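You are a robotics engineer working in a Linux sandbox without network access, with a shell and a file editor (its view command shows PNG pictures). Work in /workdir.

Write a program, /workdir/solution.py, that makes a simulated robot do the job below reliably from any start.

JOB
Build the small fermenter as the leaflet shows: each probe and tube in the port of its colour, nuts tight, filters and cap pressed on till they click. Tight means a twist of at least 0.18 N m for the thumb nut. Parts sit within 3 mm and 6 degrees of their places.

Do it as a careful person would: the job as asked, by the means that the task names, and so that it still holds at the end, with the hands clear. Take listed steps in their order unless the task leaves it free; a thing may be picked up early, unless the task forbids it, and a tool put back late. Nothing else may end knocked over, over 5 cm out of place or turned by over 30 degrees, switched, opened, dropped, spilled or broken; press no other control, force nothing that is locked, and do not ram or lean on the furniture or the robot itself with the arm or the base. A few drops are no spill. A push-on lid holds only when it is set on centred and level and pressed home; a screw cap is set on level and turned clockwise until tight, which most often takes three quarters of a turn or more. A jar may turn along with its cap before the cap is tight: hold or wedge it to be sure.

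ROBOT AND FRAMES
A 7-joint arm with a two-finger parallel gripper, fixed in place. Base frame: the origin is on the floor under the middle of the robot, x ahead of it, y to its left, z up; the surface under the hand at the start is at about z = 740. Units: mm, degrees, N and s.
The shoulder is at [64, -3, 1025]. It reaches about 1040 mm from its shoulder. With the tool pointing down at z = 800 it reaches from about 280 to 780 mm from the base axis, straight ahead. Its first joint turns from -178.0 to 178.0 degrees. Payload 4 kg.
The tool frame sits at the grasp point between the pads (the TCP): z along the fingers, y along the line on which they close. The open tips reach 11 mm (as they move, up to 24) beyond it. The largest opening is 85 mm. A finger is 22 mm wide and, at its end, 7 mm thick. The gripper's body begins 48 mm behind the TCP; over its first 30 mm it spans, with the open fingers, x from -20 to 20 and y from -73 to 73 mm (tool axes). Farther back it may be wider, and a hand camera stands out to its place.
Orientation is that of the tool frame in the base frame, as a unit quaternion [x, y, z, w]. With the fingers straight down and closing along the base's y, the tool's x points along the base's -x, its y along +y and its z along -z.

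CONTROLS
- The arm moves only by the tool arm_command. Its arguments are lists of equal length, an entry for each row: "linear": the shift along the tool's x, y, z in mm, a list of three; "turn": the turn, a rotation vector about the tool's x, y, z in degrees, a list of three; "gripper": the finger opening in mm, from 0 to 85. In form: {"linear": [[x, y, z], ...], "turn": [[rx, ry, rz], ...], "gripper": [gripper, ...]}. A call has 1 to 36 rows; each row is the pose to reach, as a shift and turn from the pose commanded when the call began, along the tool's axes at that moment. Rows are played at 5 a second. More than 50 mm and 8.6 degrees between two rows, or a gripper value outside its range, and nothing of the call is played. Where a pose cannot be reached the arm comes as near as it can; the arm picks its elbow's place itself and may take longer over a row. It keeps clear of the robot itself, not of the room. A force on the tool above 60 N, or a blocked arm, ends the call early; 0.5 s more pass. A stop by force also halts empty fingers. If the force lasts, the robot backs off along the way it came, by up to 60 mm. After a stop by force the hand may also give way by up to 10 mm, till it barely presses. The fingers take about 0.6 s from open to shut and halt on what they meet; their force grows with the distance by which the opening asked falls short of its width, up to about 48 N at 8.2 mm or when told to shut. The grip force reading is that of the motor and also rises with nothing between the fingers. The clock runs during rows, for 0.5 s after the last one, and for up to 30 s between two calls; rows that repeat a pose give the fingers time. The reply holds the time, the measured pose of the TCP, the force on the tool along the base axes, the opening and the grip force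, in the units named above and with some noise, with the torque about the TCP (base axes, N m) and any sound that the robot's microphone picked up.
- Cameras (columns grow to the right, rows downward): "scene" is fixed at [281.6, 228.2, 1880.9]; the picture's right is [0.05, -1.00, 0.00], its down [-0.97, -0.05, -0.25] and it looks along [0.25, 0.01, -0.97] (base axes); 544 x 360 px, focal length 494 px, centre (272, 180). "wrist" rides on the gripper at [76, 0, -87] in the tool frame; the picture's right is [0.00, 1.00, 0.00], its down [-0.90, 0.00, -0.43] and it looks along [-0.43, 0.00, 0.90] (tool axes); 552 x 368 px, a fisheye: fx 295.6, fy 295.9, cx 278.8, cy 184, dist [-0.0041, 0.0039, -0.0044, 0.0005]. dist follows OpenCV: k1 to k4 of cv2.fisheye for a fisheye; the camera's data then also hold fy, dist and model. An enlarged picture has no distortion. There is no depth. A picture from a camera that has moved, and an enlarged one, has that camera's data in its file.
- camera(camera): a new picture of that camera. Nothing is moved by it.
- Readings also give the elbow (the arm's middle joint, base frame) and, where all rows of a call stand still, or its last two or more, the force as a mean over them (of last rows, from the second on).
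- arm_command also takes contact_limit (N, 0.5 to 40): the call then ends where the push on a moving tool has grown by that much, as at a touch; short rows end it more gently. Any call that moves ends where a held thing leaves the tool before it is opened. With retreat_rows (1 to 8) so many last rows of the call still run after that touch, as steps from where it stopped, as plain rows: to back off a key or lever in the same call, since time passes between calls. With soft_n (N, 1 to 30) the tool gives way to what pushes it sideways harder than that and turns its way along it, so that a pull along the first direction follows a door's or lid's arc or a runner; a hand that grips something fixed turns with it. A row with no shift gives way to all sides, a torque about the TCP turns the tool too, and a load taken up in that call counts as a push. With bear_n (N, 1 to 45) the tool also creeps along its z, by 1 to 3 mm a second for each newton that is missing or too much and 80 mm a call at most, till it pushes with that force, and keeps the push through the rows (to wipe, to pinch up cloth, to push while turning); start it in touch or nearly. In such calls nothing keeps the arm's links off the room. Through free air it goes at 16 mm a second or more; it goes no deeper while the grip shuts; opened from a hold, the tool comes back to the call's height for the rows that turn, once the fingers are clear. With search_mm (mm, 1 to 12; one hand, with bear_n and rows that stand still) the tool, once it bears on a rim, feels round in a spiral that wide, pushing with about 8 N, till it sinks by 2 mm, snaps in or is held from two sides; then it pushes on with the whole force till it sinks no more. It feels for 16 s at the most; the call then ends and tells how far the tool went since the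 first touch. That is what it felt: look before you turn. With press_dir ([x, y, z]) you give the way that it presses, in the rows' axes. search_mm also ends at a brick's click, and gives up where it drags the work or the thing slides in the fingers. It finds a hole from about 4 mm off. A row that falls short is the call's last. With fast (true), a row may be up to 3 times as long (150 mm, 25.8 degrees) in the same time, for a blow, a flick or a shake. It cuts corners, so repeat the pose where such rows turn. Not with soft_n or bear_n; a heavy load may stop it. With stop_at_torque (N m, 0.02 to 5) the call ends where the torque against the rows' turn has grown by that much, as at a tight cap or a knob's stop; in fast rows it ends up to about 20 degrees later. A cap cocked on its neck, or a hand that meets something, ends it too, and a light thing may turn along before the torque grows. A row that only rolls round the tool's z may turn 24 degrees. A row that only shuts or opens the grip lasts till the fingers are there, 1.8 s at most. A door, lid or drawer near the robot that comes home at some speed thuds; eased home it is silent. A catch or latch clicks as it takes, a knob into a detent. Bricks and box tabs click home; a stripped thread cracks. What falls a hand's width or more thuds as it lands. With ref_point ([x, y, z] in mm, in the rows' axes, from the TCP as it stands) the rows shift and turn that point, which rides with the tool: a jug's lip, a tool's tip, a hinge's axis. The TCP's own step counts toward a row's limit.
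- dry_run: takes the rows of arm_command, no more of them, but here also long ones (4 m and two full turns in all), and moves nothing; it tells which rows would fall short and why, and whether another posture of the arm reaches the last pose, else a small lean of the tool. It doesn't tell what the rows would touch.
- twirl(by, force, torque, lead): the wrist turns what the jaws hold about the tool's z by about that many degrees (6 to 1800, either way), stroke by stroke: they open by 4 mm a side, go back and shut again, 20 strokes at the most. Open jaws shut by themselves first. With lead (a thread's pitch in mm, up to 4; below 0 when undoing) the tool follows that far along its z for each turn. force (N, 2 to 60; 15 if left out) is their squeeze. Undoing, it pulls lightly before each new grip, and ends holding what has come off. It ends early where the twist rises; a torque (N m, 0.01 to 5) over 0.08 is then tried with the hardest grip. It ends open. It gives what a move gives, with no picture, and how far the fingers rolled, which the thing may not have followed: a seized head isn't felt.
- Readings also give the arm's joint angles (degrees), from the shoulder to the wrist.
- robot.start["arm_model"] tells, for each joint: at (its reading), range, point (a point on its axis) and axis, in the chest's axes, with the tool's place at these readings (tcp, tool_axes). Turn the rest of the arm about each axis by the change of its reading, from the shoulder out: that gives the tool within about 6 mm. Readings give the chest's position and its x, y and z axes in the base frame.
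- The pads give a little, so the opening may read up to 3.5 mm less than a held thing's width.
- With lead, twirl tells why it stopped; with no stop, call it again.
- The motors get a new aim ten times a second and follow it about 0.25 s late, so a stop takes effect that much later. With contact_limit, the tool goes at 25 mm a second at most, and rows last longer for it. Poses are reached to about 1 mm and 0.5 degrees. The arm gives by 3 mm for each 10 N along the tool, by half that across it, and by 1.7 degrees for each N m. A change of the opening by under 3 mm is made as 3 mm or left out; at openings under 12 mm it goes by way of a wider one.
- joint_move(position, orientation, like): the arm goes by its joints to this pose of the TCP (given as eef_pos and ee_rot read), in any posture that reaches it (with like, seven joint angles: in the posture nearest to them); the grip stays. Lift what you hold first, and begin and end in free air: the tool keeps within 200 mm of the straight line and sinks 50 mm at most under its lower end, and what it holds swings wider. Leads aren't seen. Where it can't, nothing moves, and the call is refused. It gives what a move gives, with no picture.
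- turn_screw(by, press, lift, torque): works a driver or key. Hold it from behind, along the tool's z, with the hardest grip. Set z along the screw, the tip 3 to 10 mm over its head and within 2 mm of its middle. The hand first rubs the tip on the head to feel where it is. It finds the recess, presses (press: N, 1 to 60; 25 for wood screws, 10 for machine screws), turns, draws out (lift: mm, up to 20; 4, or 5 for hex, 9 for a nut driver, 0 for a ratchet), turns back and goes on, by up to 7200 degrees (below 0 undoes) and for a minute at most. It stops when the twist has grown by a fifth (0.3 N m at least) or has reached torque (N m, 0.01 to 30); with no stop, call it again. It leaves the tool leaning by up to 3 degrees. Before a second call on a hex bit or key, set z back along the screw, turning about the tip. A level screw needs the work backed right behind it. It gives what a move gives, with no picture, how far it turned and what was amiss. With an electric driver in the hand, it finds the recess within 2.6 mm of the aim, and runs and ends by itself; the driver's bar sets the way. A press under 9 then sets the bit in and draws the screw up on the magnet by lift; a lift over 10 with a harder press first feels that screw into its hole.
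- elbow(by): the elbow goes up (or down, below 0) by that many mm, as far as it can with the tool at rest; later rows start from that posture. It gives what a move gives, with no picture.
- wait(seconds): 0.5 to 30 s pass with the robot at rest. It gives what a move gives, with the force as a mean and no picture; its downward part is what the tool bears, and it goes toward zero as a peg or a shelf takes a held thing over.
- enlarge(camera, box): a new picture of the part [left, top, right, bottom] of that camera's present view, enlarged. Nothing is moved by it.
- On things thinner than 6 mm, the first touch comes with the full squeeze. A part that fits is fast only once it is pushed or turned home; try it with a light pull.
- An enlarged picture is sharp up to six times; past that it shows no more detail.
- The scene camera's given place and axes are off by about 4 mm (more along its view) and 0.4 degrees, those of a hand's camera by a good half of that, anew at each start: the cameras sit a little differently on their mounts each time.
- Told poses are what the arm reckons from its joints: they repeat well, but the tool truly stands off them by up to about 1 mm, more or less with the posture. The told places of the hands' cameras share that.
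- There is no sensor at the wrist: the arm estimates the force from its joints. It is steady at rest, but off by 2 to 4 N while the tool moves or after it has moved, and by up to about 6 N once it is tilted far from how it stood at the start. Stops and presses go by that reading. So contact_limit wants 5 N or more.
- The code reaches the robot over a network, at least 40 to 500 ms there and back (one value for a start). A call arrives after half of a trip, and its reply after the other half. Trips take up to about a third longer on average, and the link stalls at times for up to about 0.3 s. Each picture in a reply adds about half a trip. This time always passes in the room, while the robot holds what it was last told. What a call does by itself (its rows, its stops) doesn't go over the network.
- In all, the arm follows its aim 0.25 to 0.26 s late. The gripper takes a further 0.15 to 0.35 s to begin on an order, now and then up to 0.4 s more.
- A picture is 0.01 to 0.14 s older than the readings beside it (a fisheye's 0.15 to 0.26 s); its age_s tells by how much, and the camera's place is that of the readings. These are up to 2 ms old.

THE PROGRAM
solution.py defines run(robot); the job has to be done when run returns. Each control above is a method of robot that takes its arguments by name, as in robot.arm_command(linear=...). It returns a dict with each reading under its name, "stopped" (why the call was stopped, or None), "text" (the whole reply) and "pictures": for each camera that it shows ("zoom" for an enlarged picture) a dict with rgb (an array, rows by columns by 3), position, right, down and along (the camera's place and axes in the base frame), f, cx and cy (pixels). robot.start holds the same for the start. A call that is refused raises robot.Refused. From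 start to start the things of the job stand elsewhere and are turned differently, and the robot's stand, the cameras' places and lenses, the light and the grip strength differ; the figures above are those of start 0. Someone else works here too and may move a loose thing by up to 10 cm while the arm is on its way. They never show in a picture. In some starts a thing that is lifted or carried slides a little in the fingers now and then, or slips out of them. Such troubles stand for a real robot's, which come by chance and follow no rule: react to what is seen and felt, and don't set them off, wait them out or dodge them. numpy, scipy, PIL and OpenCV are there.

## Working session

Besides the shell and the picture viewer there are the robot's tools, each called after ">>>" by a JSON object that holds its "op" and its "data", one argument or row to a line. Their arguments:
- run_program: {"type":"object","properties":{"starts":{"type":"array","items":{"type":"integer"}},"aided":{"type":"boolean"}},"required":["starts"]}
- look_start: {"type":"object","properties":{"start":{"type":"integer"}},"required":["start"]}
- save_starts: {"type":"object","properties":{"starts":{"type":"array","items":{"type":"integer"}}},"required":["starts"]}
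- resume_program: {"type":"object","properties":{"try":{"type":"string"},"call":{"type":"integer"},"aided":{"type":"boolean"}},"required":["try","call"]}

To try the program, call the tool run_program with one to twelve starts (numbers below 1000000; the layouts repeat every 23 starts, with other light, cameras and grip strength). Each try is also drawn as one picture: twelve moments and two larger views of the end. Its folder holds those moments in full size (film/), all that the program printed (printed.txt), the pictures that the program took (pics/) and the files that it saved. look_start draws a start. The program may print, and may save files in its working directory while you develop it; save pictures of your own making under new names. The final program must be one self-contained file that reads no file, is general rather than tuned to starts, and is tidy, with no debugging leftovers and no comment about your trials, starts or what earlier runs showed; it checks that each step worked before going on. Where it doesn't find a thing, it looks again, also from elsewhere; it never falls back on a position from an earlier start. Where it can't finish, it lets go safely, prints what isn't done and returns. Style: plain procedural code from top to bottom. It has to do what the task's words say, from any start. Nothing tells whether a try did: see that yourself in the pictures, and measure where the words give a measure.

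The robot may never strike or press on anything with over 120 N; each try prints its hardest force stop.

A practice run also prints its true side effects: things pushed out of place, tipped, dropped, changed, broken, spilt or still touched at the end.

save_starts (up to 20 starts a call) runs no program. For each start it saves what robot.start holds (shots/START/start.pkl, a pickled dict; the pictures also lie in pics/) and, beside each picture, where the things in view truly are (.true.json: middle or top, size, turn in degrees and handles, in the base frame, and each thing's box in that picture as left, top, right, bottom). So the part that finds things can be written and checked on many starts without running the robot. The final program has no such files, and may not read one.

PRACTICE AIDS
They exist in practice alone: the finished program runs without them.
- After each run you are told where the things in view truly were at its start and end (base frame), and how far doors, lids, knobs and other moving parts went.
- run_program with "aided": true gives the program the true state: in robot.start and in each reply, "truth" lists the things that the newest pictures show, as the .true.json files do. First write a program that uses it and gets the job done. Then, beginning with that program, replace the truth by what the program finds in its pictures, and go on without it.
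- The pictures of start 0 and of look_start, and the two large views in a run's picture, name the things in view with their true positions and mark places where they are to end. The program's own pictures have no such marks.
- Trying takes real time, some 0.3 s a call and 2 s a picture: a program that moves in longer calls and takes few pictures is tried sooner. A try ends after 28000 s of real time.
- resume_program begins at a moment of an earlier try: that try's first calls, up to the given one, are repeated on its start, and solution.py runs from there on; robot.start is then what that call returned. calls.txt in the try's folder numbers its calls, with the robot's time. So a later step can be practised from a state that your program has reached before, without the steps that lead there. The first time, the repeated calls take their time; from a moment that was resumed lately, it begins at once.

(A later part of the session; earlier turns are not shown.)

```bash
cd /workdir; ls dev; wc -l dev/p*.py; cat dev/p0_head.py
```

```text
a1.py
a10.py
a2.py
a3.py
a4.py
a5.py
a6.py
a7.py
a8.py
a9.py
build.py
cal0.py
dl.py
e1.py
e2.py
e3.py
e4.py
e5.py
e6.py
ed.py
fit0.py
hd.py
hooks.py
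lib0.py
m1.py
m10.py
m11.py
m12.py
m2.py
m3.py
m4.py
m5.py
m6.py
m7.py
m8.py
m9.py
p0_head.py
p1_motion.py
p2_edges.py
p3_find.py
p4_close.py
p5_hand.py
p6_job.py
pk.py
plan_test.py
rack_test.py
rect.py
shape.py
x1.py
x2.py
xa.py
xn.py
xs.py
  120 dev/p0_head.py
  288 dev/p1_motion.py
  174 dev/p2_edges.py
  192 dev/p3_find.py
  262 dev/p4_close.py
  186 dev/p5_hand.py
  279 dev/p6_job.py
   14 dev/pk.py
   32 dev/plan_test.py
 1547 total
"""Builds the small fermenter in the order of its leaflet. Units: mm, degrees, N."""
import functools
import itertools

import cv2
import numpy as np
from scipy.optimize import least_squares
from scipy.spatial.transform import Rotation

EAST, NORTH, UP = np.eye(3)
LEVEL = np.eye(3)
TABLE = 740.0

SHOULDER = np.array([60.0, 0.0, 1025.0])
UPPER_ARM, FOREARM, HAND_LENGTH = 420.8, 314.4, 309.5
LONGEST_STRETCH = 722.0
STAND_HEIGHT, SIDE_ROOM = 310.0, 100.0

# Ranges of log lightness, log red/green and log blue/green, once the mat has set the white balance.
MAT_TINT = np.array([-0.19, 0.0, -0.17])
COLOURS = {
    "mat": [(-1.0, 0.3), (-0.26, -0.12), (-0.23, -0.11)],
    "metal": [(-1.3, 0.8), (-0.07, 0.05), (-0.08, 0.10)],
    "white": [(-0.2, 0.8), (-0.06, 0.05), (-0.08, 0.10)],
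    "black": [(-2.0, -0.3), (-0.07, 0.07), (-0.10, 0.08)],
    "tan": [(-0.6, 0.5), (0.06, 0.18), (-0.25, -0.10)],
    "red": [(-1.5, 0.2), (0.35, 1.5), (-0.3, 0.1)],
    "green": [(-1.5, -0.2), (-1.0, -0.26), (-0.7, -0.22)],
    "yellow": [(-1.2, 0.3), (0.0, 0.3), (-1.4, -0.35)],
    "purple": [(-1.5, 0.1), (0.08, 0.6), (0.2, 0.9)],
    "blue": [(-1.5, 0.3), (-0.7, -0.05), (0.15, 0.9)],
}

# Parts are turned shapes, given as (radius, height over the foot): the outer profile, the bore and the rims that
# show as edges. A patch is (inner radius, outer radius, height, colour) of a face seen from above.
PROBE = dict(outer=[(4.5, 0), (6, 2), (6, 75), (8.8, 75), (8.8, 103.3), (8, 105), (5, 105), (5, 112)],
             rims=[(6, 2.3), (8.8, 75), (8.8, 103.3), (8, 105), (5, 105), (4.6, 112.3)])
SOCKET, SOCKET_BORE = [(8.4, 0.2), (5.1, 0), (3.1, 2)], [(5.1, 0), (3.1, 2), (3.1, 9), (-1, 9)]
SHAPES = {
    "vessel": dict(outer=[(85, 0), (85, 12), (11, 12), (11, 39.3)],
                   rims=[(84.25, 12), (11, 39.3), (7.1, 40), (4.1, 37)], patch=(70, 82, 12, "metal")),
    "plate": dict(outer=[(82.5, 0), (82.5, 10), (15, 10), (15, 32)],
                  rims=[(82.5, 10), (14.5, 32), (5, 32)], patch=(52, 62, 10, "tan")),
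    "gasket": dict(outer=[(67, 0), (67, 5)], bore=[(52, 0), (52, 5)],
                   rims=[(67, 5), (52, 5)], patch=(54, 65, 5, "red")),
    "motor": dict(outer=[(19, 0), (19, 69.5), (16.5, 72)],
                  rims=[(16.5, 72), (19, 69.5), (19, 66.5), (19, 30), (19, 0)], patch=(0, 14, 72, "metal")),
    "impeller": dict(outer=[(9, 0), (9, 7), (17, 7), (17, 9), (9, 9), (9, 18)], bore=[(4.5, 0), (4.5, 16), (6.5, 18)],
                     rims=[(17, 9), (9, 18), (6.5, 18), (4.5, 16)], patch=(7, 16, 11, "metal")),
    "nut": dict(outer=[(13, 0), (13, 14.5), (12.5, 15)], bore=[(4.4, 0), (4.4, 14.5), (4.9, 15)],
                rims=[(13, 14.5), (12.55, 15), (4.85, 15), (4.4, 14.5), (13, 0)], patch=(6, 11.5, 15, "black")),
    "white filter": dict(outer=[(8.5, 0), (8.5, 10), (15, 10), (16, 11), (16, 18), (15, 19), (3, 19), (3, 26.5)],
                         rims=[(16, 18), (15, 19), (16, 11), (3.1, 19), (3, 26), (8.5, 10), *SOCKET],
                         bore=SOCKET_BORE, patch=(4, 14, 19, "white")),
    "blue filter": dict(outer=[(8.5, 0), (8.5, 10), (12, 10), (13, 11), (13, 18), (12, 19), (3, 19), (3, 26.5)],
                        rims=[(13, 18), (12, 19), (13, 11), (3.1, 19), (3, 26), (8.5, 10), *SOCKET],
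                        bore=SOCKET_BORE, patch=(6, 11.5, 19, "blue")),
    "sleeve": dict(outer=[(9, 0), (9, 19.5), (8.5, 20)], bore=[(4.4, 0), (4.4, 18), (6.5, 20)],
                   rims=[(9, 19.5), (6.5, 20), (4.4, 18), (9, 0.5)], patch=(6.5, 8.2, 20, "white")),
    "cap": dict(outer=[(8.5, 0), (8.5, 16), (6.5, 18)], bore=SOCKET_BORE,
                rims=[(8.5, 16), (6.5, 18), (8.5, 10.5), *SOCKET], patch=(0, 8, 14, "green")),
    "shaft": dict(outer=[(2.5, 0), (4, 1.5), (4, 132.5), (2.5, 134)], rims=[(4, 1.5), (4, 132.5), (2.5, 134)]),
    "purple probe": dict(PROBE, patch=(0, 8, 92, "purple")),
    "yellow probe": dict(PROBE, patch=(0, 8, 92, "yellow")),
    "red probe": dict(PROBE, patch=(0, 8, 92, "red")),
    "condenser": dict(outer=[(4.5, 0), (6, 2), (6, 30), (11.5, 30), (11.5, 40), (11, 40), (11, 78), (11.5, 78),
                             (11.5, 85), (10.6, 86), (3, 86), (3, 95)],
                      rims=[(6, 2), (11.5, 30), (11.5, 40), (11.5, 78), (10.6, 86), (3, 94), (1.8, 95)],
                      patch=(0, 10, 84, "black")),
    "harvest tube": dict(outer=[(3, 0), (3, 61), (6, 67), (6, 85), (8.9, 85), (8.9, 106), (8, 107), (3, 107), (3, 116)],
                         rims=[(3, 1), (3, 61), (8.9, 85), (8.9, 106), (8, 107), (3, 114.7), (1.8, 116)],
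                         patch=(0, 8, 97, "green")),
    "sparger": dict(outer=[(3, 0), (3, 76), (6, 82), (6, 100), (8.9, 100), (8.9, 121), (8, 122), (3, 122), (3, 131)],
                    rims=[(3, 1), (3, 76), (8.9, 100), (8.9, 121), (8, 122), (3, 129.7), (1.8, 131)],
                    patch=(0, 8, 112, "blue")),
}
LOOSE = {"plate": 1, "vessel": 1, "gasket": 1, "blue filter": 1, "cap": 1, "white filter": 1, "nut": 3, "motor": 1,
         "impeller": 2, "sleeve": 1}
# Holes of the rack, as (away from the front row, along the rows) from the shaft's hole.
RACK = {"shaft": (0, 0), "harvest tube": (0, 48), "condenser": (0, -48), "sparger": (48, 72), "red probe": (48, 24),
        "yellow probe": (48, -24), "purple probe": (48, -72)}
RACK_FLOOR, RACK_TOP, GASKET_STAND = 5.0, 35.0, 12.0
# Angles round the plate, from its triangle.
PORTS = {"red probe": 0, "harvest tube": 60, "yellow probe": 120, "condenser": 180, "purple probe": 240, "sparger": 300}
STUDS = (50, 180, 310)
PORT_CIRCLE, STUD_CIRCLE = 37.0, 72.0
# Where the fingers take a part: its width there, and the height of their tips over its foot.
GRIPS = {"shaft": (8, 104), "impeller": (44, 2.5), "sleeve": (18, 3), "gasket": (15, -1), "plate": (30, 17),
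         "nut": (26, 3), "purple probe": (18, 82), "yellow probe": (18, 82), "red probe": (18, 82),
         "condenser": (22.5, 62), "harvest tube": (18, 88), "sparger": (18, 103), "motor": (38, 46),
         "cap": (17, 4), "white filter": (32, 9), "blue filter": (26, 9)}
# Parts that may topple: the tilts at which they come to rest, their colour and the heights between which it shows,
# and the height on their axis at which the fingers then take them.
FALLEN = {"shaft": ((90,), "metal", [(0, 134)], 116), "sleeve": ((90,), "white", [(0, 20)], 14),
          "nut": ((90,), "black", [(0, 15)], 11), "purple probe": ((88,), "purple", [(75, 105)], 90),
          "yellow probe": ((88,), "yellow", [(75, 105)], 90), "red probe": ((88,), "red", [(75, 105)], 90),
          "condenser": ((90,), "black", [(30, 40), (78, 86)], 72), "harvest tube": ((86,), "green", [(85, 107)], 96),
          "sparger": ((87,), "blue", [(100, 122)], 111), "motor": ((90,), "black", [(30, 66)], 50),
          "cap": ((90, 180), "green", [(0, 18)], 13), "white filter": ((56, 90, 150), "white", [(0, 26)], 14.5),
          "blue filter": ((68, 90, 142), "blue", [(0, 19)], 14.5)}
# The steps of the leaflet: the part, the angle and radius of its seat round the vessel's axis, the seat's height over
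# the table, the way from first touch down to the seat, and how far the part may slide down there by itself.
STEPS = [("shaft", 0, 0, 16, 24, 0), ("impeller", 0, 0, 40, 110, 66), ("sleeve", 0, 0, 58, 92, 48),
         ("impeller", 0, 0, 78, 72, 30), ("gasket", 0, 0, 105, 31, 9), ("plate", 0, 0, 110, 40, 0)]
STEPS += [("nut", angle, STUD_CIRCLE, 127, 9, 0) for angle in STUDS]
STEPS += [(kind, PORTS[kind], PORT_CIRCLE, 126 - stem, stem, 0) for kind, stem in (
    ("purple probe", 75), ("yellow probe", 75), ("red probe", 75), ("condenser", 30), ("harvest tube", 85), ("sparger", 100))]
STEPS += [("motor", 0, 0, 121, 29, 0), ("cap", PORTS["harvest tube"], PORT_CIRCLE, 149, 8, 0),
          ("white filter", PORTS["condenser"], PORT_CIRCLE, 183, 8, 0),
          ("blue filter", PORTS["sparger"], PORT_CIRCLE, 149, 8, 0)]
# Push-on parts, with the height of the face that the finger tips press on and the opening for it.
PUSH_ON = {"cap": (18, 0), "white filter": (19, 12), "blue filter": (19, 12)}
# A nut's thread; the twist that stops a stroke, and the turn by which the fingers then draw it up till they slip.
PITCH, THREAD_RUN, TIGHT, PROOF = 1.25, 7.0, 0.25, 25.0
HOVER = 22.0
LEANS = (0, 3, 6, 10, -8, 15, 20, -16, 25, 30, 35, 40, 50)

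STATE = {}
```

```bash
cd /workdir; cat dev/p1_motion.py dev/p2_edges.py
```

```text
# ---------------------------------------------------------------- geometry of the arm and the hand

def unit(vectors):
    vectors = np.asarray(vectors, float)
    return vectors / np.maximum(np.linalg.norm(vectors, axis=-1, keepdims=True), 1e-9)


def spin(degrees):
    return Rotation.from_euler("z", degrees, degrees=True).as_matrix()


def polar(radius, degrees, z=0.0):
    return np.array([radius * np.cos(np.radians(degrees)), radius * np.sin(np.radians(degrees)), z])


def bearing(vector):
    return float(np.degrees(np.arctan2(vector[1], vector[0])))


def wrap(degrees):
    return (degrees + 180.0) % 360.0 - 180.0


def span(a, b):
    """Distance between two places as seen from above."""
    return float(np.hypot(a[0] - b[0], a[1] - b[1]))


def hand_frame(heading, lean):
    """Fingers down, leaning toward the heading; the camera is on that side too."""
    return spin(heading) @ Rotation.from_euler("y", -lean, degrees=True).as_matrix() @ np.diag([1.0, -1.0, -1.0])


def stretch(position, frame):
    return float(np.linalg.norm(position - HAND_LENGTH * frame[:, 2] - SHOULDER))


def posture(position, frame):
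    """Joint angles for a pose, with the elbow straight up."""
    wrist = position - HAND_LENGTH * frame[:, 2] - SHOULDER
    reach = np.linalg.norm(wrist)
    elbow = np.arccos(np.clip((reach ** 2 - UPPER_ARM ** 2 - FOREARM ** 2) / (2 * UPPER_ARM * FOREARM), -1, 1))
    shoulder = np.arccos(wrist[2] / reach) - np.arctan2(FOREARM * np.sin(elbow), UPPER_ARM + FOREARM * np.cos(elbow))
    forearm = spin(bearing(wrist)) @ Rotation.from_euler("y", shoulder + elbow).as_matrix()
    m = forearm.T @ frame @ spin(180)
    return np.degrees([np.radians(bearing(wrist)), shoulder, 0.0, elbow, -np.arctan2(m[1, 2], m[0, 2]),
                       np.arccos(np.clip(m[2, 2], -1, 1)), -np.arctan2(m[2, 1], -m[2, 0])])


def pose_of(joints):
    """The pose for joint angles, with the elbow straight up."""
    upper = Rotation.from_euler("ZY", joints[:2], degrees=True).as_matrix()
    forearm = upper @ Rotation.from_euler("y", joints[3], degrees=True).as_matrix()
    frame = forearm @ Rotation.from_euler("ZYZ", joints[4:] * [-1, 1, -1], degrees=True).as_matrix() @ spin(180)
    return SHOULDER + UPPER_ARM * upper[:, 2] + FOREARM * forearm[:, 2] + HAND_LENGTH * frame[:, 2], frame


def awkwardness(position, frame):
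    """Zero for an easy pose, growing toward the limits of the arm and infinite beyond them."""
    reach, joints = stretch(position, frame), posture(position, frame)
    if not 260 < reach < LONGEST_STRETCH or abs(joints[4]) > 100 or joints[5] > 112 or abs(joints[6]) > 165:
        return np.inf
    return (max(0.0, reach - 680) / 15) ** 2 + (max(0.0, 30 - joints[5]) / 8) ** 2 \
        + (joints[4] / 50) ** 2 + (joints[6] / 130) ** 2


def tip_depth(opening):
    """How far the finger tips stand beyond the TCP."""
    return float(np.sqrt(57.5 ** 2 - (opening / 2 - 5.7) ** 2) - 33.0)


def block(x, y, z, step):
    """Points on the faces of a box."""
    axes = [np.linspace(a, b, int(abs(b - a) / step) + 2) for a, b in (x, y, z)]
    points = np.stack(np.meshgrid(*axes), -1).reshape(-1, 3)
    return points[sum((points[:, i] == axes[i][0]) | (points[:, i] == axes[i][-1]) for i in range(3)) > 0]


@functools.lru_cache(maxsize=None)
def hand_points(opening):
    """Points on the skin of the hand, in the tool frame."""
    tip, half = tip_depth(opening), opening / 2
    side = [block((-11, 11), (half, half + 7), (tip - 7, tip), 3.5),
            block((-11, 11), (half, half + 13.5), (tip - 38, tip - 7), 4.5),
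            block((-14, 14), (half, half + 31), (tip - 56, tip - 43), 6),
            block((-14, 14), (half, half + 15), (tip - 43, tip - 38), 6)]
    for share in np.linspace(0.2, 1, 5):
        y, z = (half + 7) * (1 - share) + 13 * share, (tip - 44) * (1 - share) - 77 * share
        side.append(block((-19.5, 19.5), (y - 6.5, y + 6.5), (z - 3, z + 3), 6.5))
        y, z = (half + 25) * (1 - share) + 61 * share, (tip - 50) * (1 - share) - 68 * share
        side.append(block((-14, 14), (y - 7, y + 7), (z - 4, z + 4), 7))
    side = np.vstack(side)
    return np.vstack([side, side * [1, -1, 1], block((-20, 20), (-20, 20), (-60, -48), 5),
                      block((-20, 20), (-43, 43), (-95, -60), 10), block((-56, 38), (-38, 38), (-135, -80), 14),
                      block((62, 99), (-15, 15), (-118, -77), 10), block((-48, 76), (-50, 50), (-350, -135), 30)])


def clearance(points, columns):
    """Least distance from points to upright tubes (x, y, inner radius, outer radius, top) and the room."""
    near, far, right, left = STATE["mat"]
    x, y, height = (points - TABLE * UP).T
    leaflet = far + 5 + 0.5 * height - x
    behind_rack = np.maximum(far + 40 - x, y - (left - 690))
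    corner = np.maximum(far - 38 - x, left - 215 - y)
    stands = np.maximum(np.minimum(leaflet, np.minimum(behind_rack, corner)), height - STAND_HEIGHT)
    least = min(stands.min(), np.min(y - right + SIDE_ROOM), np.min(np.maximum(left + 20 - y, height - 150)))
    middle = points.mean(0)
    size = np.max(np.hypot(*(points - middle)[:, :2].T))
    for x, y, inner, outer, top in columns:
        low = points[points[:, 2] < top + 25]
        if len(low) and span(middle, (x, y)) < size + outer + 25:
            r = np.hypot(low[:, 0] - x, low[:, 1] - y)
            aside, above = np.maximum(r - outer, inner - r if inner else -np.inf), low[:, 2] - top
            gaps = np.where((aside > 0) & (above > 0), np.hypot(aside, above), np.maximum(aside, above))
            least = min(least, gaps.min())
    return float(least)


def hand_clearance(position, frame, opening, columns):
    """The room round the hand at a pose, and round what it holds."""
    points = hand_points(round(opening))
    if STATE["held"]:
        foot, axes = STATE["held"]["grip"]
        skin = [polar(r, a, z) for r, z in SHAPES[STATE["held"]["kind"]]["outer"] for a in range(0, 360, 30)]
        points = np.vstack([points, foot + skin @ axes.T])
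    return clearance(position + points @ frame.T, columns)


# ---------------------------------------------------------------- moving

def note(reply):
    """Keep the readings of a reply. Where a call chose its own end, the pose read stands in for the commanded one."""
    STATE["reading"] = reply
    STATE["position"] = np.array(reply["eef_pos"], float)
    STATE["frame"] = Rotation.from_quat(reply["ee_rot"]).as_matrix()
    STATE["heard"] += " " + str(reply.get("heard") or "")
    astray = np.linalg.norm(STATE["position"] - STATE["aim"]) > 12 + np.linalg.norm(reply["force"])
    if astray or reply["stopped"] and "row's line" not in reply["text"]:
        STATE["aim"], STATE["aim_frame"] = STATE["position"].copy(), STATE["frame"].copy()
    if STATE["held"] and reply["opening"] < STATE["opening"] + 2.5:
        raise LookupError("the %s slipped out of the fingers" % STATE["held"]["kind"])
    return reply


def play(shifts, turns, **options):
    """Play rows that are given as shifts and rotation vectors along the base axes."""
    axes, share = STATE["aim_frame"], 1.0
    reply = STATE["robot"].arm_command(linear=(shifts @ axes).tolist(), turn=(turns @ axes).tolist(),
                                       gripper=[STATE["opening"]] * len(shifts), **options)
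    if "row's line" in reply["text"]:
        share = (reply["eef_pos"] - STATE["aim"]) @ shifts[-1] / max(shifts[-1] @ shifts[-1], 1e-6)
    STATE["aim"] = STATE["aim"] + share * shifts[-1]
    STATE["aim_frame"] = Rotation.from_rotvec(np.clip(share, 0, 1) * turns[-1], degrees=True).as_matrix() @ axes
    return note(reply)


def move(position=None, frame=None, opening=None, step=30.0, rest=0, **options):
    """Go straight to a pose, in rows of at most step mm, and stay for some rows more."""
    shift = np.zeros(3) if position is None else position - STATE["aim"]
    turn = np.zeros(3) if frame is None else Rotation.from_matrix(frame @ STATE["aim_frame"].T).as_rotvec(degrees=True)
    STATE["opening"] = STATE["opening"] if opening is None else float(np.clip(opening, 0, 85))
    count = int(np.clip(np.ceil(max(np.linalg.norm(shift) / step, np.linalg.norm(turn) / 6.0)), 1, 36 - rest))
    shares = np.concatenate([np.arange(1, count + 1) / count, np.ones(rest)])[:, None]
    return play(shares * shift, shares * turn, **options)


def turn_about(point, degrees, sink=0.0, pace=8.4, **options):
    """Turn the hand about the upright line through a point, pace degrees a row, and let it sink meanwhile."""
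    count = max(1, int(np.ceil(abs(degrees) / pace)))
    shares, arm = np.arange(1, count + 1) / count, STATE["aim"] - point
    shifts = np.array([spin(share * degrees) @ arm - arm - share * sink * UP for share in shares])
    return play(shifts, shares[:, None] * degrees * UP, **options)


def swing(position, frame):
    """Go to a pose in free air by the joints, with the elbow up; by a straight move if that is refused."""
    try:
        reply = STATE["robot"].joint_move(position=position.tolist(), like=posture(position, frame).tolist(),
                                          orientation=Rotation.from_matrix(frame).as_quat().tolist())
    except STATE["robot"].Refused:
        return move(position, frame, step=40.0)
    STATE["aim"], STATE["aim_frame"] = position, frame
    return note(reply)


def gate(position, frame, height):
    """The place at travelling height over a position, drawn toward the robot as far as reach demands."""
    place = np.array([position[0], position[1], max(height, position[2])])
    wrist, limit = place - HAND_LENGTH * frame[:, 2] - SHOULDER, np.clip(stretch(position, frame), 705, LONGEST_STRETCH)
    excess = np.hypot(wrist[0], wrist[1]) - np.sqrt(max(limit ** 2 - wrist[2] ** 2, 300.0 ** 2))
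    return place - max(excess, 0.0) * unit(wrist * [1, 1, 0])


def gates(position, frame):
    """The two ends of a swing from here to a pose, as low as is safe."""
    columns = obstacles()
    lowest = max([TABLE + 140] + [column[4] for column in columns]) + 70
    for height in np.arange(lowest, TABLE + 520, 25.0):
        start, end = gate(STATE["aim"], STATE["aim_frame"], height), gate(position, frame, height)
        way = [pose_of(q) for q in np.linspace(posture(start, STATE["aim_frame"]), posture(end, frame), 14)]
        rooms = [hand_clearance(*pose, STATE["opening"], columns) for pose in way]
        floor = min(hand_clearance(*pose, STATE["opening"], [(0, 0, 0, 2000, lowest - 70)]) for pose in way[::13])
        if min(rooms) > 22 and floor > 22:
            break
    return start, end


def travel(position, frame, opening=None):
    """Rise over everything on the mat, swing across and come down to a pose."""
    position = np.array(position, float)
    for _ in range(3):
        start, end = gates(position, frame)
        if np.linalg.norm(start - STATE["aim"]) > 3:
            move(start, step=40.0)
        swing(end, frame)
        if np.linalg.norm(STATE["position"] - end) < 10:
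            if opening is not None and abs(opening - STATE["opening"]) > 0.5:
                move(opening=opening, rest=2)
            move(position, frame, step=35.0, rest=2)
            if np.linalg.norm(STATE["position"] - position) < 6:
                return
        move(gates(*STATE["park"])[0], step=30.0)
        swing(*STATE["park"])
    raise RuntimeError("the arm did not get where it was sent")


# ---------------------------------------------------------------- taking pictures

def corrected(pic, correction):
    """A wrist picture with its camera moved by a shift and a turn, given along the camera's own axes."""
    axes = np.array(pic["told"][1:]).T
    turned = axes @ Rotation.from_rotvec(correction[3:6], degrees=True).as_matrix()
    return dict(pic, position=pic["told"][0] + axes @ correction[:3],
                right=turned[:, 0], down=turned[:, 1], along=turned[:, 2])


def enlarged(box):
    """An enlarged wrist picture; the camera's place in it also gives the newest pose of the hand."""
    pic = dict(STATE["robot"].enlarge(camera="wrist", box=[int(round(v)) for v in box])["pictures"]["zoom"])
    pic["told"] = [np.array(pic[key], float) for key in ("position", "right", "down", "along")]
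    pic["opening"], pic["held"] = round(STATE["reading"]["opening"]), STATE["held"] and STATE["held"]["kind"]
    STATE["frame"] = Rotation.from_matrix(np.array(pic["told"][1:]).T @ STATE["camera_axes"].T).as_matrix()
    STATE["position"] = pic["told"][0] - STATE["frame"] @ STATE["camera_place"]
    follow_hand()
    return corrected(pic, STATE["correction"])


def snap(point, radius):
    """An enlarged wrist picture of the ball of that radius round a point."""
    lens = STATE["robot"].start["pictures"]["wrist"]
    height, width = lens["rgb"].shape[:2]
    ray = STATE["camera_axes"].T @ (STATE["frame"].T @ (point - STATE["position"]) - STATE["camera_place"])
    angle = np.arctan2(np.hypot(ray[0], ray[1]), ray[2])
    middle = np.array([lens["cx"], lens["cy"]]) + lens["f"] * angle * unit(ray[:2])
    half = np.clip(lens["f"] * np.arcsin(min(0.9, radius / np.linalg.norm(ray))), width / 12, height / 2)
    middle = np.clip(middle, half, [width - half, height - half])
    return enlarged([*(middle - half), *(middle + half)])


def view_pose(point, distance, swivel=0.0):
    """A pose from which the wrist camera sees a point as nearly from above as the arm allows."""
    best = (np.inf, None, None)
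    outward = bearing(point - SHOULDER)
    for slant, ahead in itertools.product(range(-15, 50, 5), (8, 16, 0)):
        eye = point + distance * (UP * np.cos(np.radians(slant)) - polar(np.sin(np.radians(slant)), outward))
        for lean in range(0, 50, 4):
            frame = hand_frame(outward + swivel, lean)
            ray = STATE["camera_axes"].T @ frame.T @ unit(point - eye)
            above = np.degrees(np.arctan2(-ray[1], ray[2]))
            position = eye - frame @ STATE["camera_place"]
            if abs(above - ahead) <= 2 and abs(ray[0]) < 0.55:
                cost = awkwardness(position, frame) + (slant / 12) ** 2 + ((above - 10) / 12) ** 2
                if cost < best[0] and hand_clearance(position, frame, 85, obstacles()) > 20:
                    best = (cost, position, frame)
    return best[1:]


def look_from_above(point, distance, radius, swivel=0.0):
    """Bring the hand over a point and take a picture; None if there is no such view."""
    point = np.array(point, float)
    for farther in (1.0, 1.2, 1.5):
        position, frame = view_pose(point, distance * farther, swivel)
        if position is not None:
            travel(position, frame, opening=None if STATE["held"] else 85.0)
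            return snap(point, radius)
    return None


# ---------------------------------------------------------------- edges in pictures

def project(pic, points):
    """Pixel places of base-frame points in an undistorted picture."""
    q = (np.asarray(points, float) - pic["position"]) @ np.array([pic["right"], pic["down"], pic["along"]]).T
    return q[..., :2] / np.maximum(q[..., 2:], 1.0) * pic["f"] + [pic["cx"], pic["cy"]]


def sample(image, uv):
    """Values of an image at pixel places; zero outside it."""
    flat = (np.asarray(uv).reshape(-1, 2) - 0.5).astype(np.float32)
    count = len(flat)
    flat = np.concatenate([flat, np.zeros((-count % 1024, 2), np.float32)]).reshape(-1, 1024, 2)
    values = cv2.remap(image, flat, None, cv2.INTER_LINEAR)
    return values.reshape((-1,) + image.shape[2:])[:count].reshape(np.shape(uv)[:-1] + image.shape[2:])


def pixels_per_mm(pic, point):
    return pic["f"] / ((np.asarray(point) - pic["position"]) @ pic["along"])


def edge_field(pic, blur):
    """Edge direction (as a doubled angle) at each pixel, near 1 in length on a clear edge."""
    key = ("edges", round(blur, 1))
    if key not in pic:
        light = np.log(pic["rgb"].astype(np.float32) + 25.0)
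        grey = light.mean(2, keepdims=True)
        smooth = cv2.GaussianBlur(grey + 1.5 * (light - grey), (0, 0), key[1])
        gx = cv2.Scharr(smooth, cv2.CV_32F, 1, 0) / 32
        gy = cv2.Scharr(smooth, cv2.CV_32F, 0, 1) / 32
        field = np.dstack([(gx * gx - gy * gy).sum(2), 2 * (gx * gy).sum(2)])
        size = np.sqrt(np.hypot(field[..., 0], field[..., 1])) + 1e-9
        reach = 2 * int(1.5 * blur + 0.5) + 1
        peak = cv2.dilate(size, cv2.getStructuringElement(cv2.MORPH_ELLIPSE, (reach, reach)))
        floor = max(3.0 * np.percentile(size, 30), 0.015 / blur)
        pic[key] = (field / (size * (peak + floor))[..., None]).astype(np.float32)
    return pic[key]


def inside(shape, foot, axis, points):
    """Which points lie in the material of a turned shape."""
    rel = points - foot
    z = rel @ axis
    r = np.sqrt(np.maximum((rel * rel).sum(-1) - z * z, 0.0))
    outer = np.array(shape["outer"], float)
    solid = (z > outer[0, 1] + 0.1) & (z < outer[-1, 1] - 0.1) & (r < np.interp(z, outer[:, 1], outer[:, 0]) - 0.1)
    if "bore" in shape:
        bore = np.array(shape["bore"], float)
        solid &= r > np.interp(z, bore[:, 1], bore[:, 0]) + 0.1
    return solid


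def unhidden(edges, eye, solids):
    """The edge points that none of the solids, each (shape, foot, axis), hides from the eye."""
    rays = unit(eye - edges[:, :3])
    steps = np.concatenate([np.arange(0.5, 6, 0.5), np.arange(6, 40, 1.5), np.arange(40, 130, 4.0)])
    points = edges[:, None, :3] + rays[:, None] * steps[:, None]
    seen = np.ones(len(edges), bool)
    for shape, foot, axis in solids:
        seen &= ~inside(shape, foot, axis, points).any(1)
    return edges[seen]


def circle(centre, radius, axis=UP, spacing=1.2):
    """Edge points of a circle: rows of place and direction."""
    a = unit(np.cross(axis, [1.0, 0.0, 0.0] if abs(axis[0]) < 0.9 else UP))
    b = np.cross(axis, a)
    turn = np.linspace(0, 2 * np.pi, int(np.clip(2 * np.pi * radius / spacing, 20, 120)), endpoint=False)[:, None]
    return np.hstack([centre + radius * (a * np.cos(turn) + b * np.sin(turn)), b * np.cos(turn) - a * np.sin(turn)])


def segment(start, end, spacing=1.2):
    """Edge points of a straight line."""
    length = np.linalg.norm(end - start)
    count = max(2, int(length / spacing))
    share = (np.arange(count)[:, None] + 0.5) / count
    return np.hstack([start + share * (end - start), np.tile((end - start) / length, (count, 1))])


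def outline(shape, foot, axis, eye):
    """The edges of a turned shape that show from the eye: its rims and the flanks of its cylinders."""
    foot = np.asarray(foot, float)
    edges = [circle(foot + z * axis, r, axis) for r, z in shape["rims"]]
    toward = eye - foot - ((eye - foot) @ axis) * axis
    distance = np.linalg.norm(toward)
    for (r0, z0), (r1, z1) in zip(shape["outer"], shape["outer"][1:]):
        if r0 == r1 and z1 - z0 > 3 and distance > 1.2 * r0:
            steep = np.clip(abs((eye - foot) @ axis - z1) / distance, 1.0, 6.0)
            ahead = toward / distance
            for sign in (-1, 1):
                flank = r0 * (ahead * r0 / distance + sign * np.cross(axis, ahead) * np.sqrt(1 - (r0 / distance) ** 2))
                edges.append(segment(foot + z0 * axis + flank, foot + z1 * axis + flank, 1.2 * steep))
    return unhidden(np.vstack(edges), eye, [(shape, foot, axis)])


def edge_directions(pic, edges):
    """Pixel places of edge points and their normals, plain and as doubled angles."""
    uv = project(pic, edges[:, :3])
    along = unit(project(pic, edges[:, :3] + 0.05 * edges[:, 3:]) - uv)
    normal = np.stack([along[:, 1], -along[:, 0]], 1)
    return uv, normal, np.stack([normal[:, 0] ** 2 - normal[:, 1] ** 2, 2 * normal[:, 0] * normal[:, 1]], 1)


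def in_view(pic, edges, border=3):
    uv = project(pic, edges[:, :3])
    height, width = pic["rgb"].shape[:2]
    return edges[(uv > border).all(1) & (uv < [width - border, height - border]).all(1)]


def agreement(pic, edges, blur=1.0):
    """How well the picture shows these edges, from about 0 to 1."""
    edges = in_view(pic, edges)
    if len(edges) < 10:
        return 0.0
    uv, _, doubled = edge_directions(pic, edges)
    return float((sample(edge_field(pic, blur), uv) * doubled).sum(1).mean())


def best_shift(pic, edges, first, second, reach):
    """The shift within reach along two directions that lays the edges best on the picture."""
    if len(edges) < 10:
        return np.zeros(3)
    edges = edges[np.linspace(0, len(edges) - 1, min(len(edges), 260)).astype(int)]
    scale = pixels_per_mm(pic, edges[:, :3].mean(0))
    step = max(1.3 / scale, reach / 40, 0.25)
    grid = np.arange(-int(reach / step), int(reach / step) + 1) * step
    shifts = (grid[:, None, None] * first + grid[None, :, None] * second).reshape(-1, 3)
    shifts = shifts[np.linalg.norm(shifts, axis=1) <= reach]
    doubled = edge_directions(pic, edges)[2]
    field = edge_field(pic, max(1.0, 0.8 * step * scale))
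    scores = (sample(field, project(pic, edges[None, :, :3] + shifts[:, None])) * doubled).sum(2).mean(1)
    return shifts[np.argmax(scores)]


def best_twist(pic, edges, centre, freedoms, spreads, blur):
    """The small motion (shift, rotation vector in degrees about centre) that lays the edges best on the picture.

    Each freedom is a row of six numbers, and its spread says how far the thing may well be off that way."""
    edges = in_view(pic, edges)
    freedoms = np.array(freedoms, float)
    if len(edges) < 10:
        return np.zeros(6)
    uv, normal, doubled = edge_directions(pic, edges)
    moved = [edges[:, :3] + 0.01 * (f[:3] + np.cross(np.radians(f[3:]), edges[:, :3] - centre)) for f in freedoms]
    slopes = np.stack([(project(pic, p) - uv) / 0.01 for p in moved], 2)
    across = np.einsum("nik,ni->nk", slopes, normal)
    stiffness = 0.002 / np.array(spreads, float) ** 2
    values, vectors = np.linalg.eigh(across.T @ across / len(edges) + np.diag(stiffness) * 10)
    count = len(freedoms)
    pattern = np.array([p for p in itertools.product((0, -1, 1), repeat=count) if np.count_nonzero(p) <= 2])
    pattern = pattern @ (vectors / np.sqrt(values)).T
    field, best, step = edge_field(pic, blur), np.zeros(count), 0.8 * blur
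    for _ in range(80):
        tries = best + step * pattern
        scores = (sample(field, uv + np.einsum("nik,tk->tni", slopes, tries)) * doubled).sum(2).mean(1)
        pick = int(np.argmax(scores - tries ** 2 @ stiffness))
        best = tries[pick]
        step *= 0.5 if pick == 0 else 1.0
        if step < 0.03:
            break
    return best @ freedoms


def fit(pic, model, foot, frame, freedoms, spreads, reach, plane=(EAST, NORTH)):
    """Fit a model, a function of foot and frame that gives edges. Returns foot, frame and agreement."""
    foot = np.array(foot, float)
    for width in (reach, 3.0) if reach > 8 else (reach,) if reach > 0 else ():
        foot = foot + best_shift(pic, model(foot, frame), plane[0], plane[1], width)
    for blur in (1.8, 1.0):
        twist = best_twist(pic, model(foot, frame), foot, freedoms, spreads, blur)
        foot, frame = foot + twist[:3], Rotation.from_rotvec(twist[3:], degrees=True).as_matrix() @ frame
    return foot, frame, agreement(pic, model(foot, frame))
```

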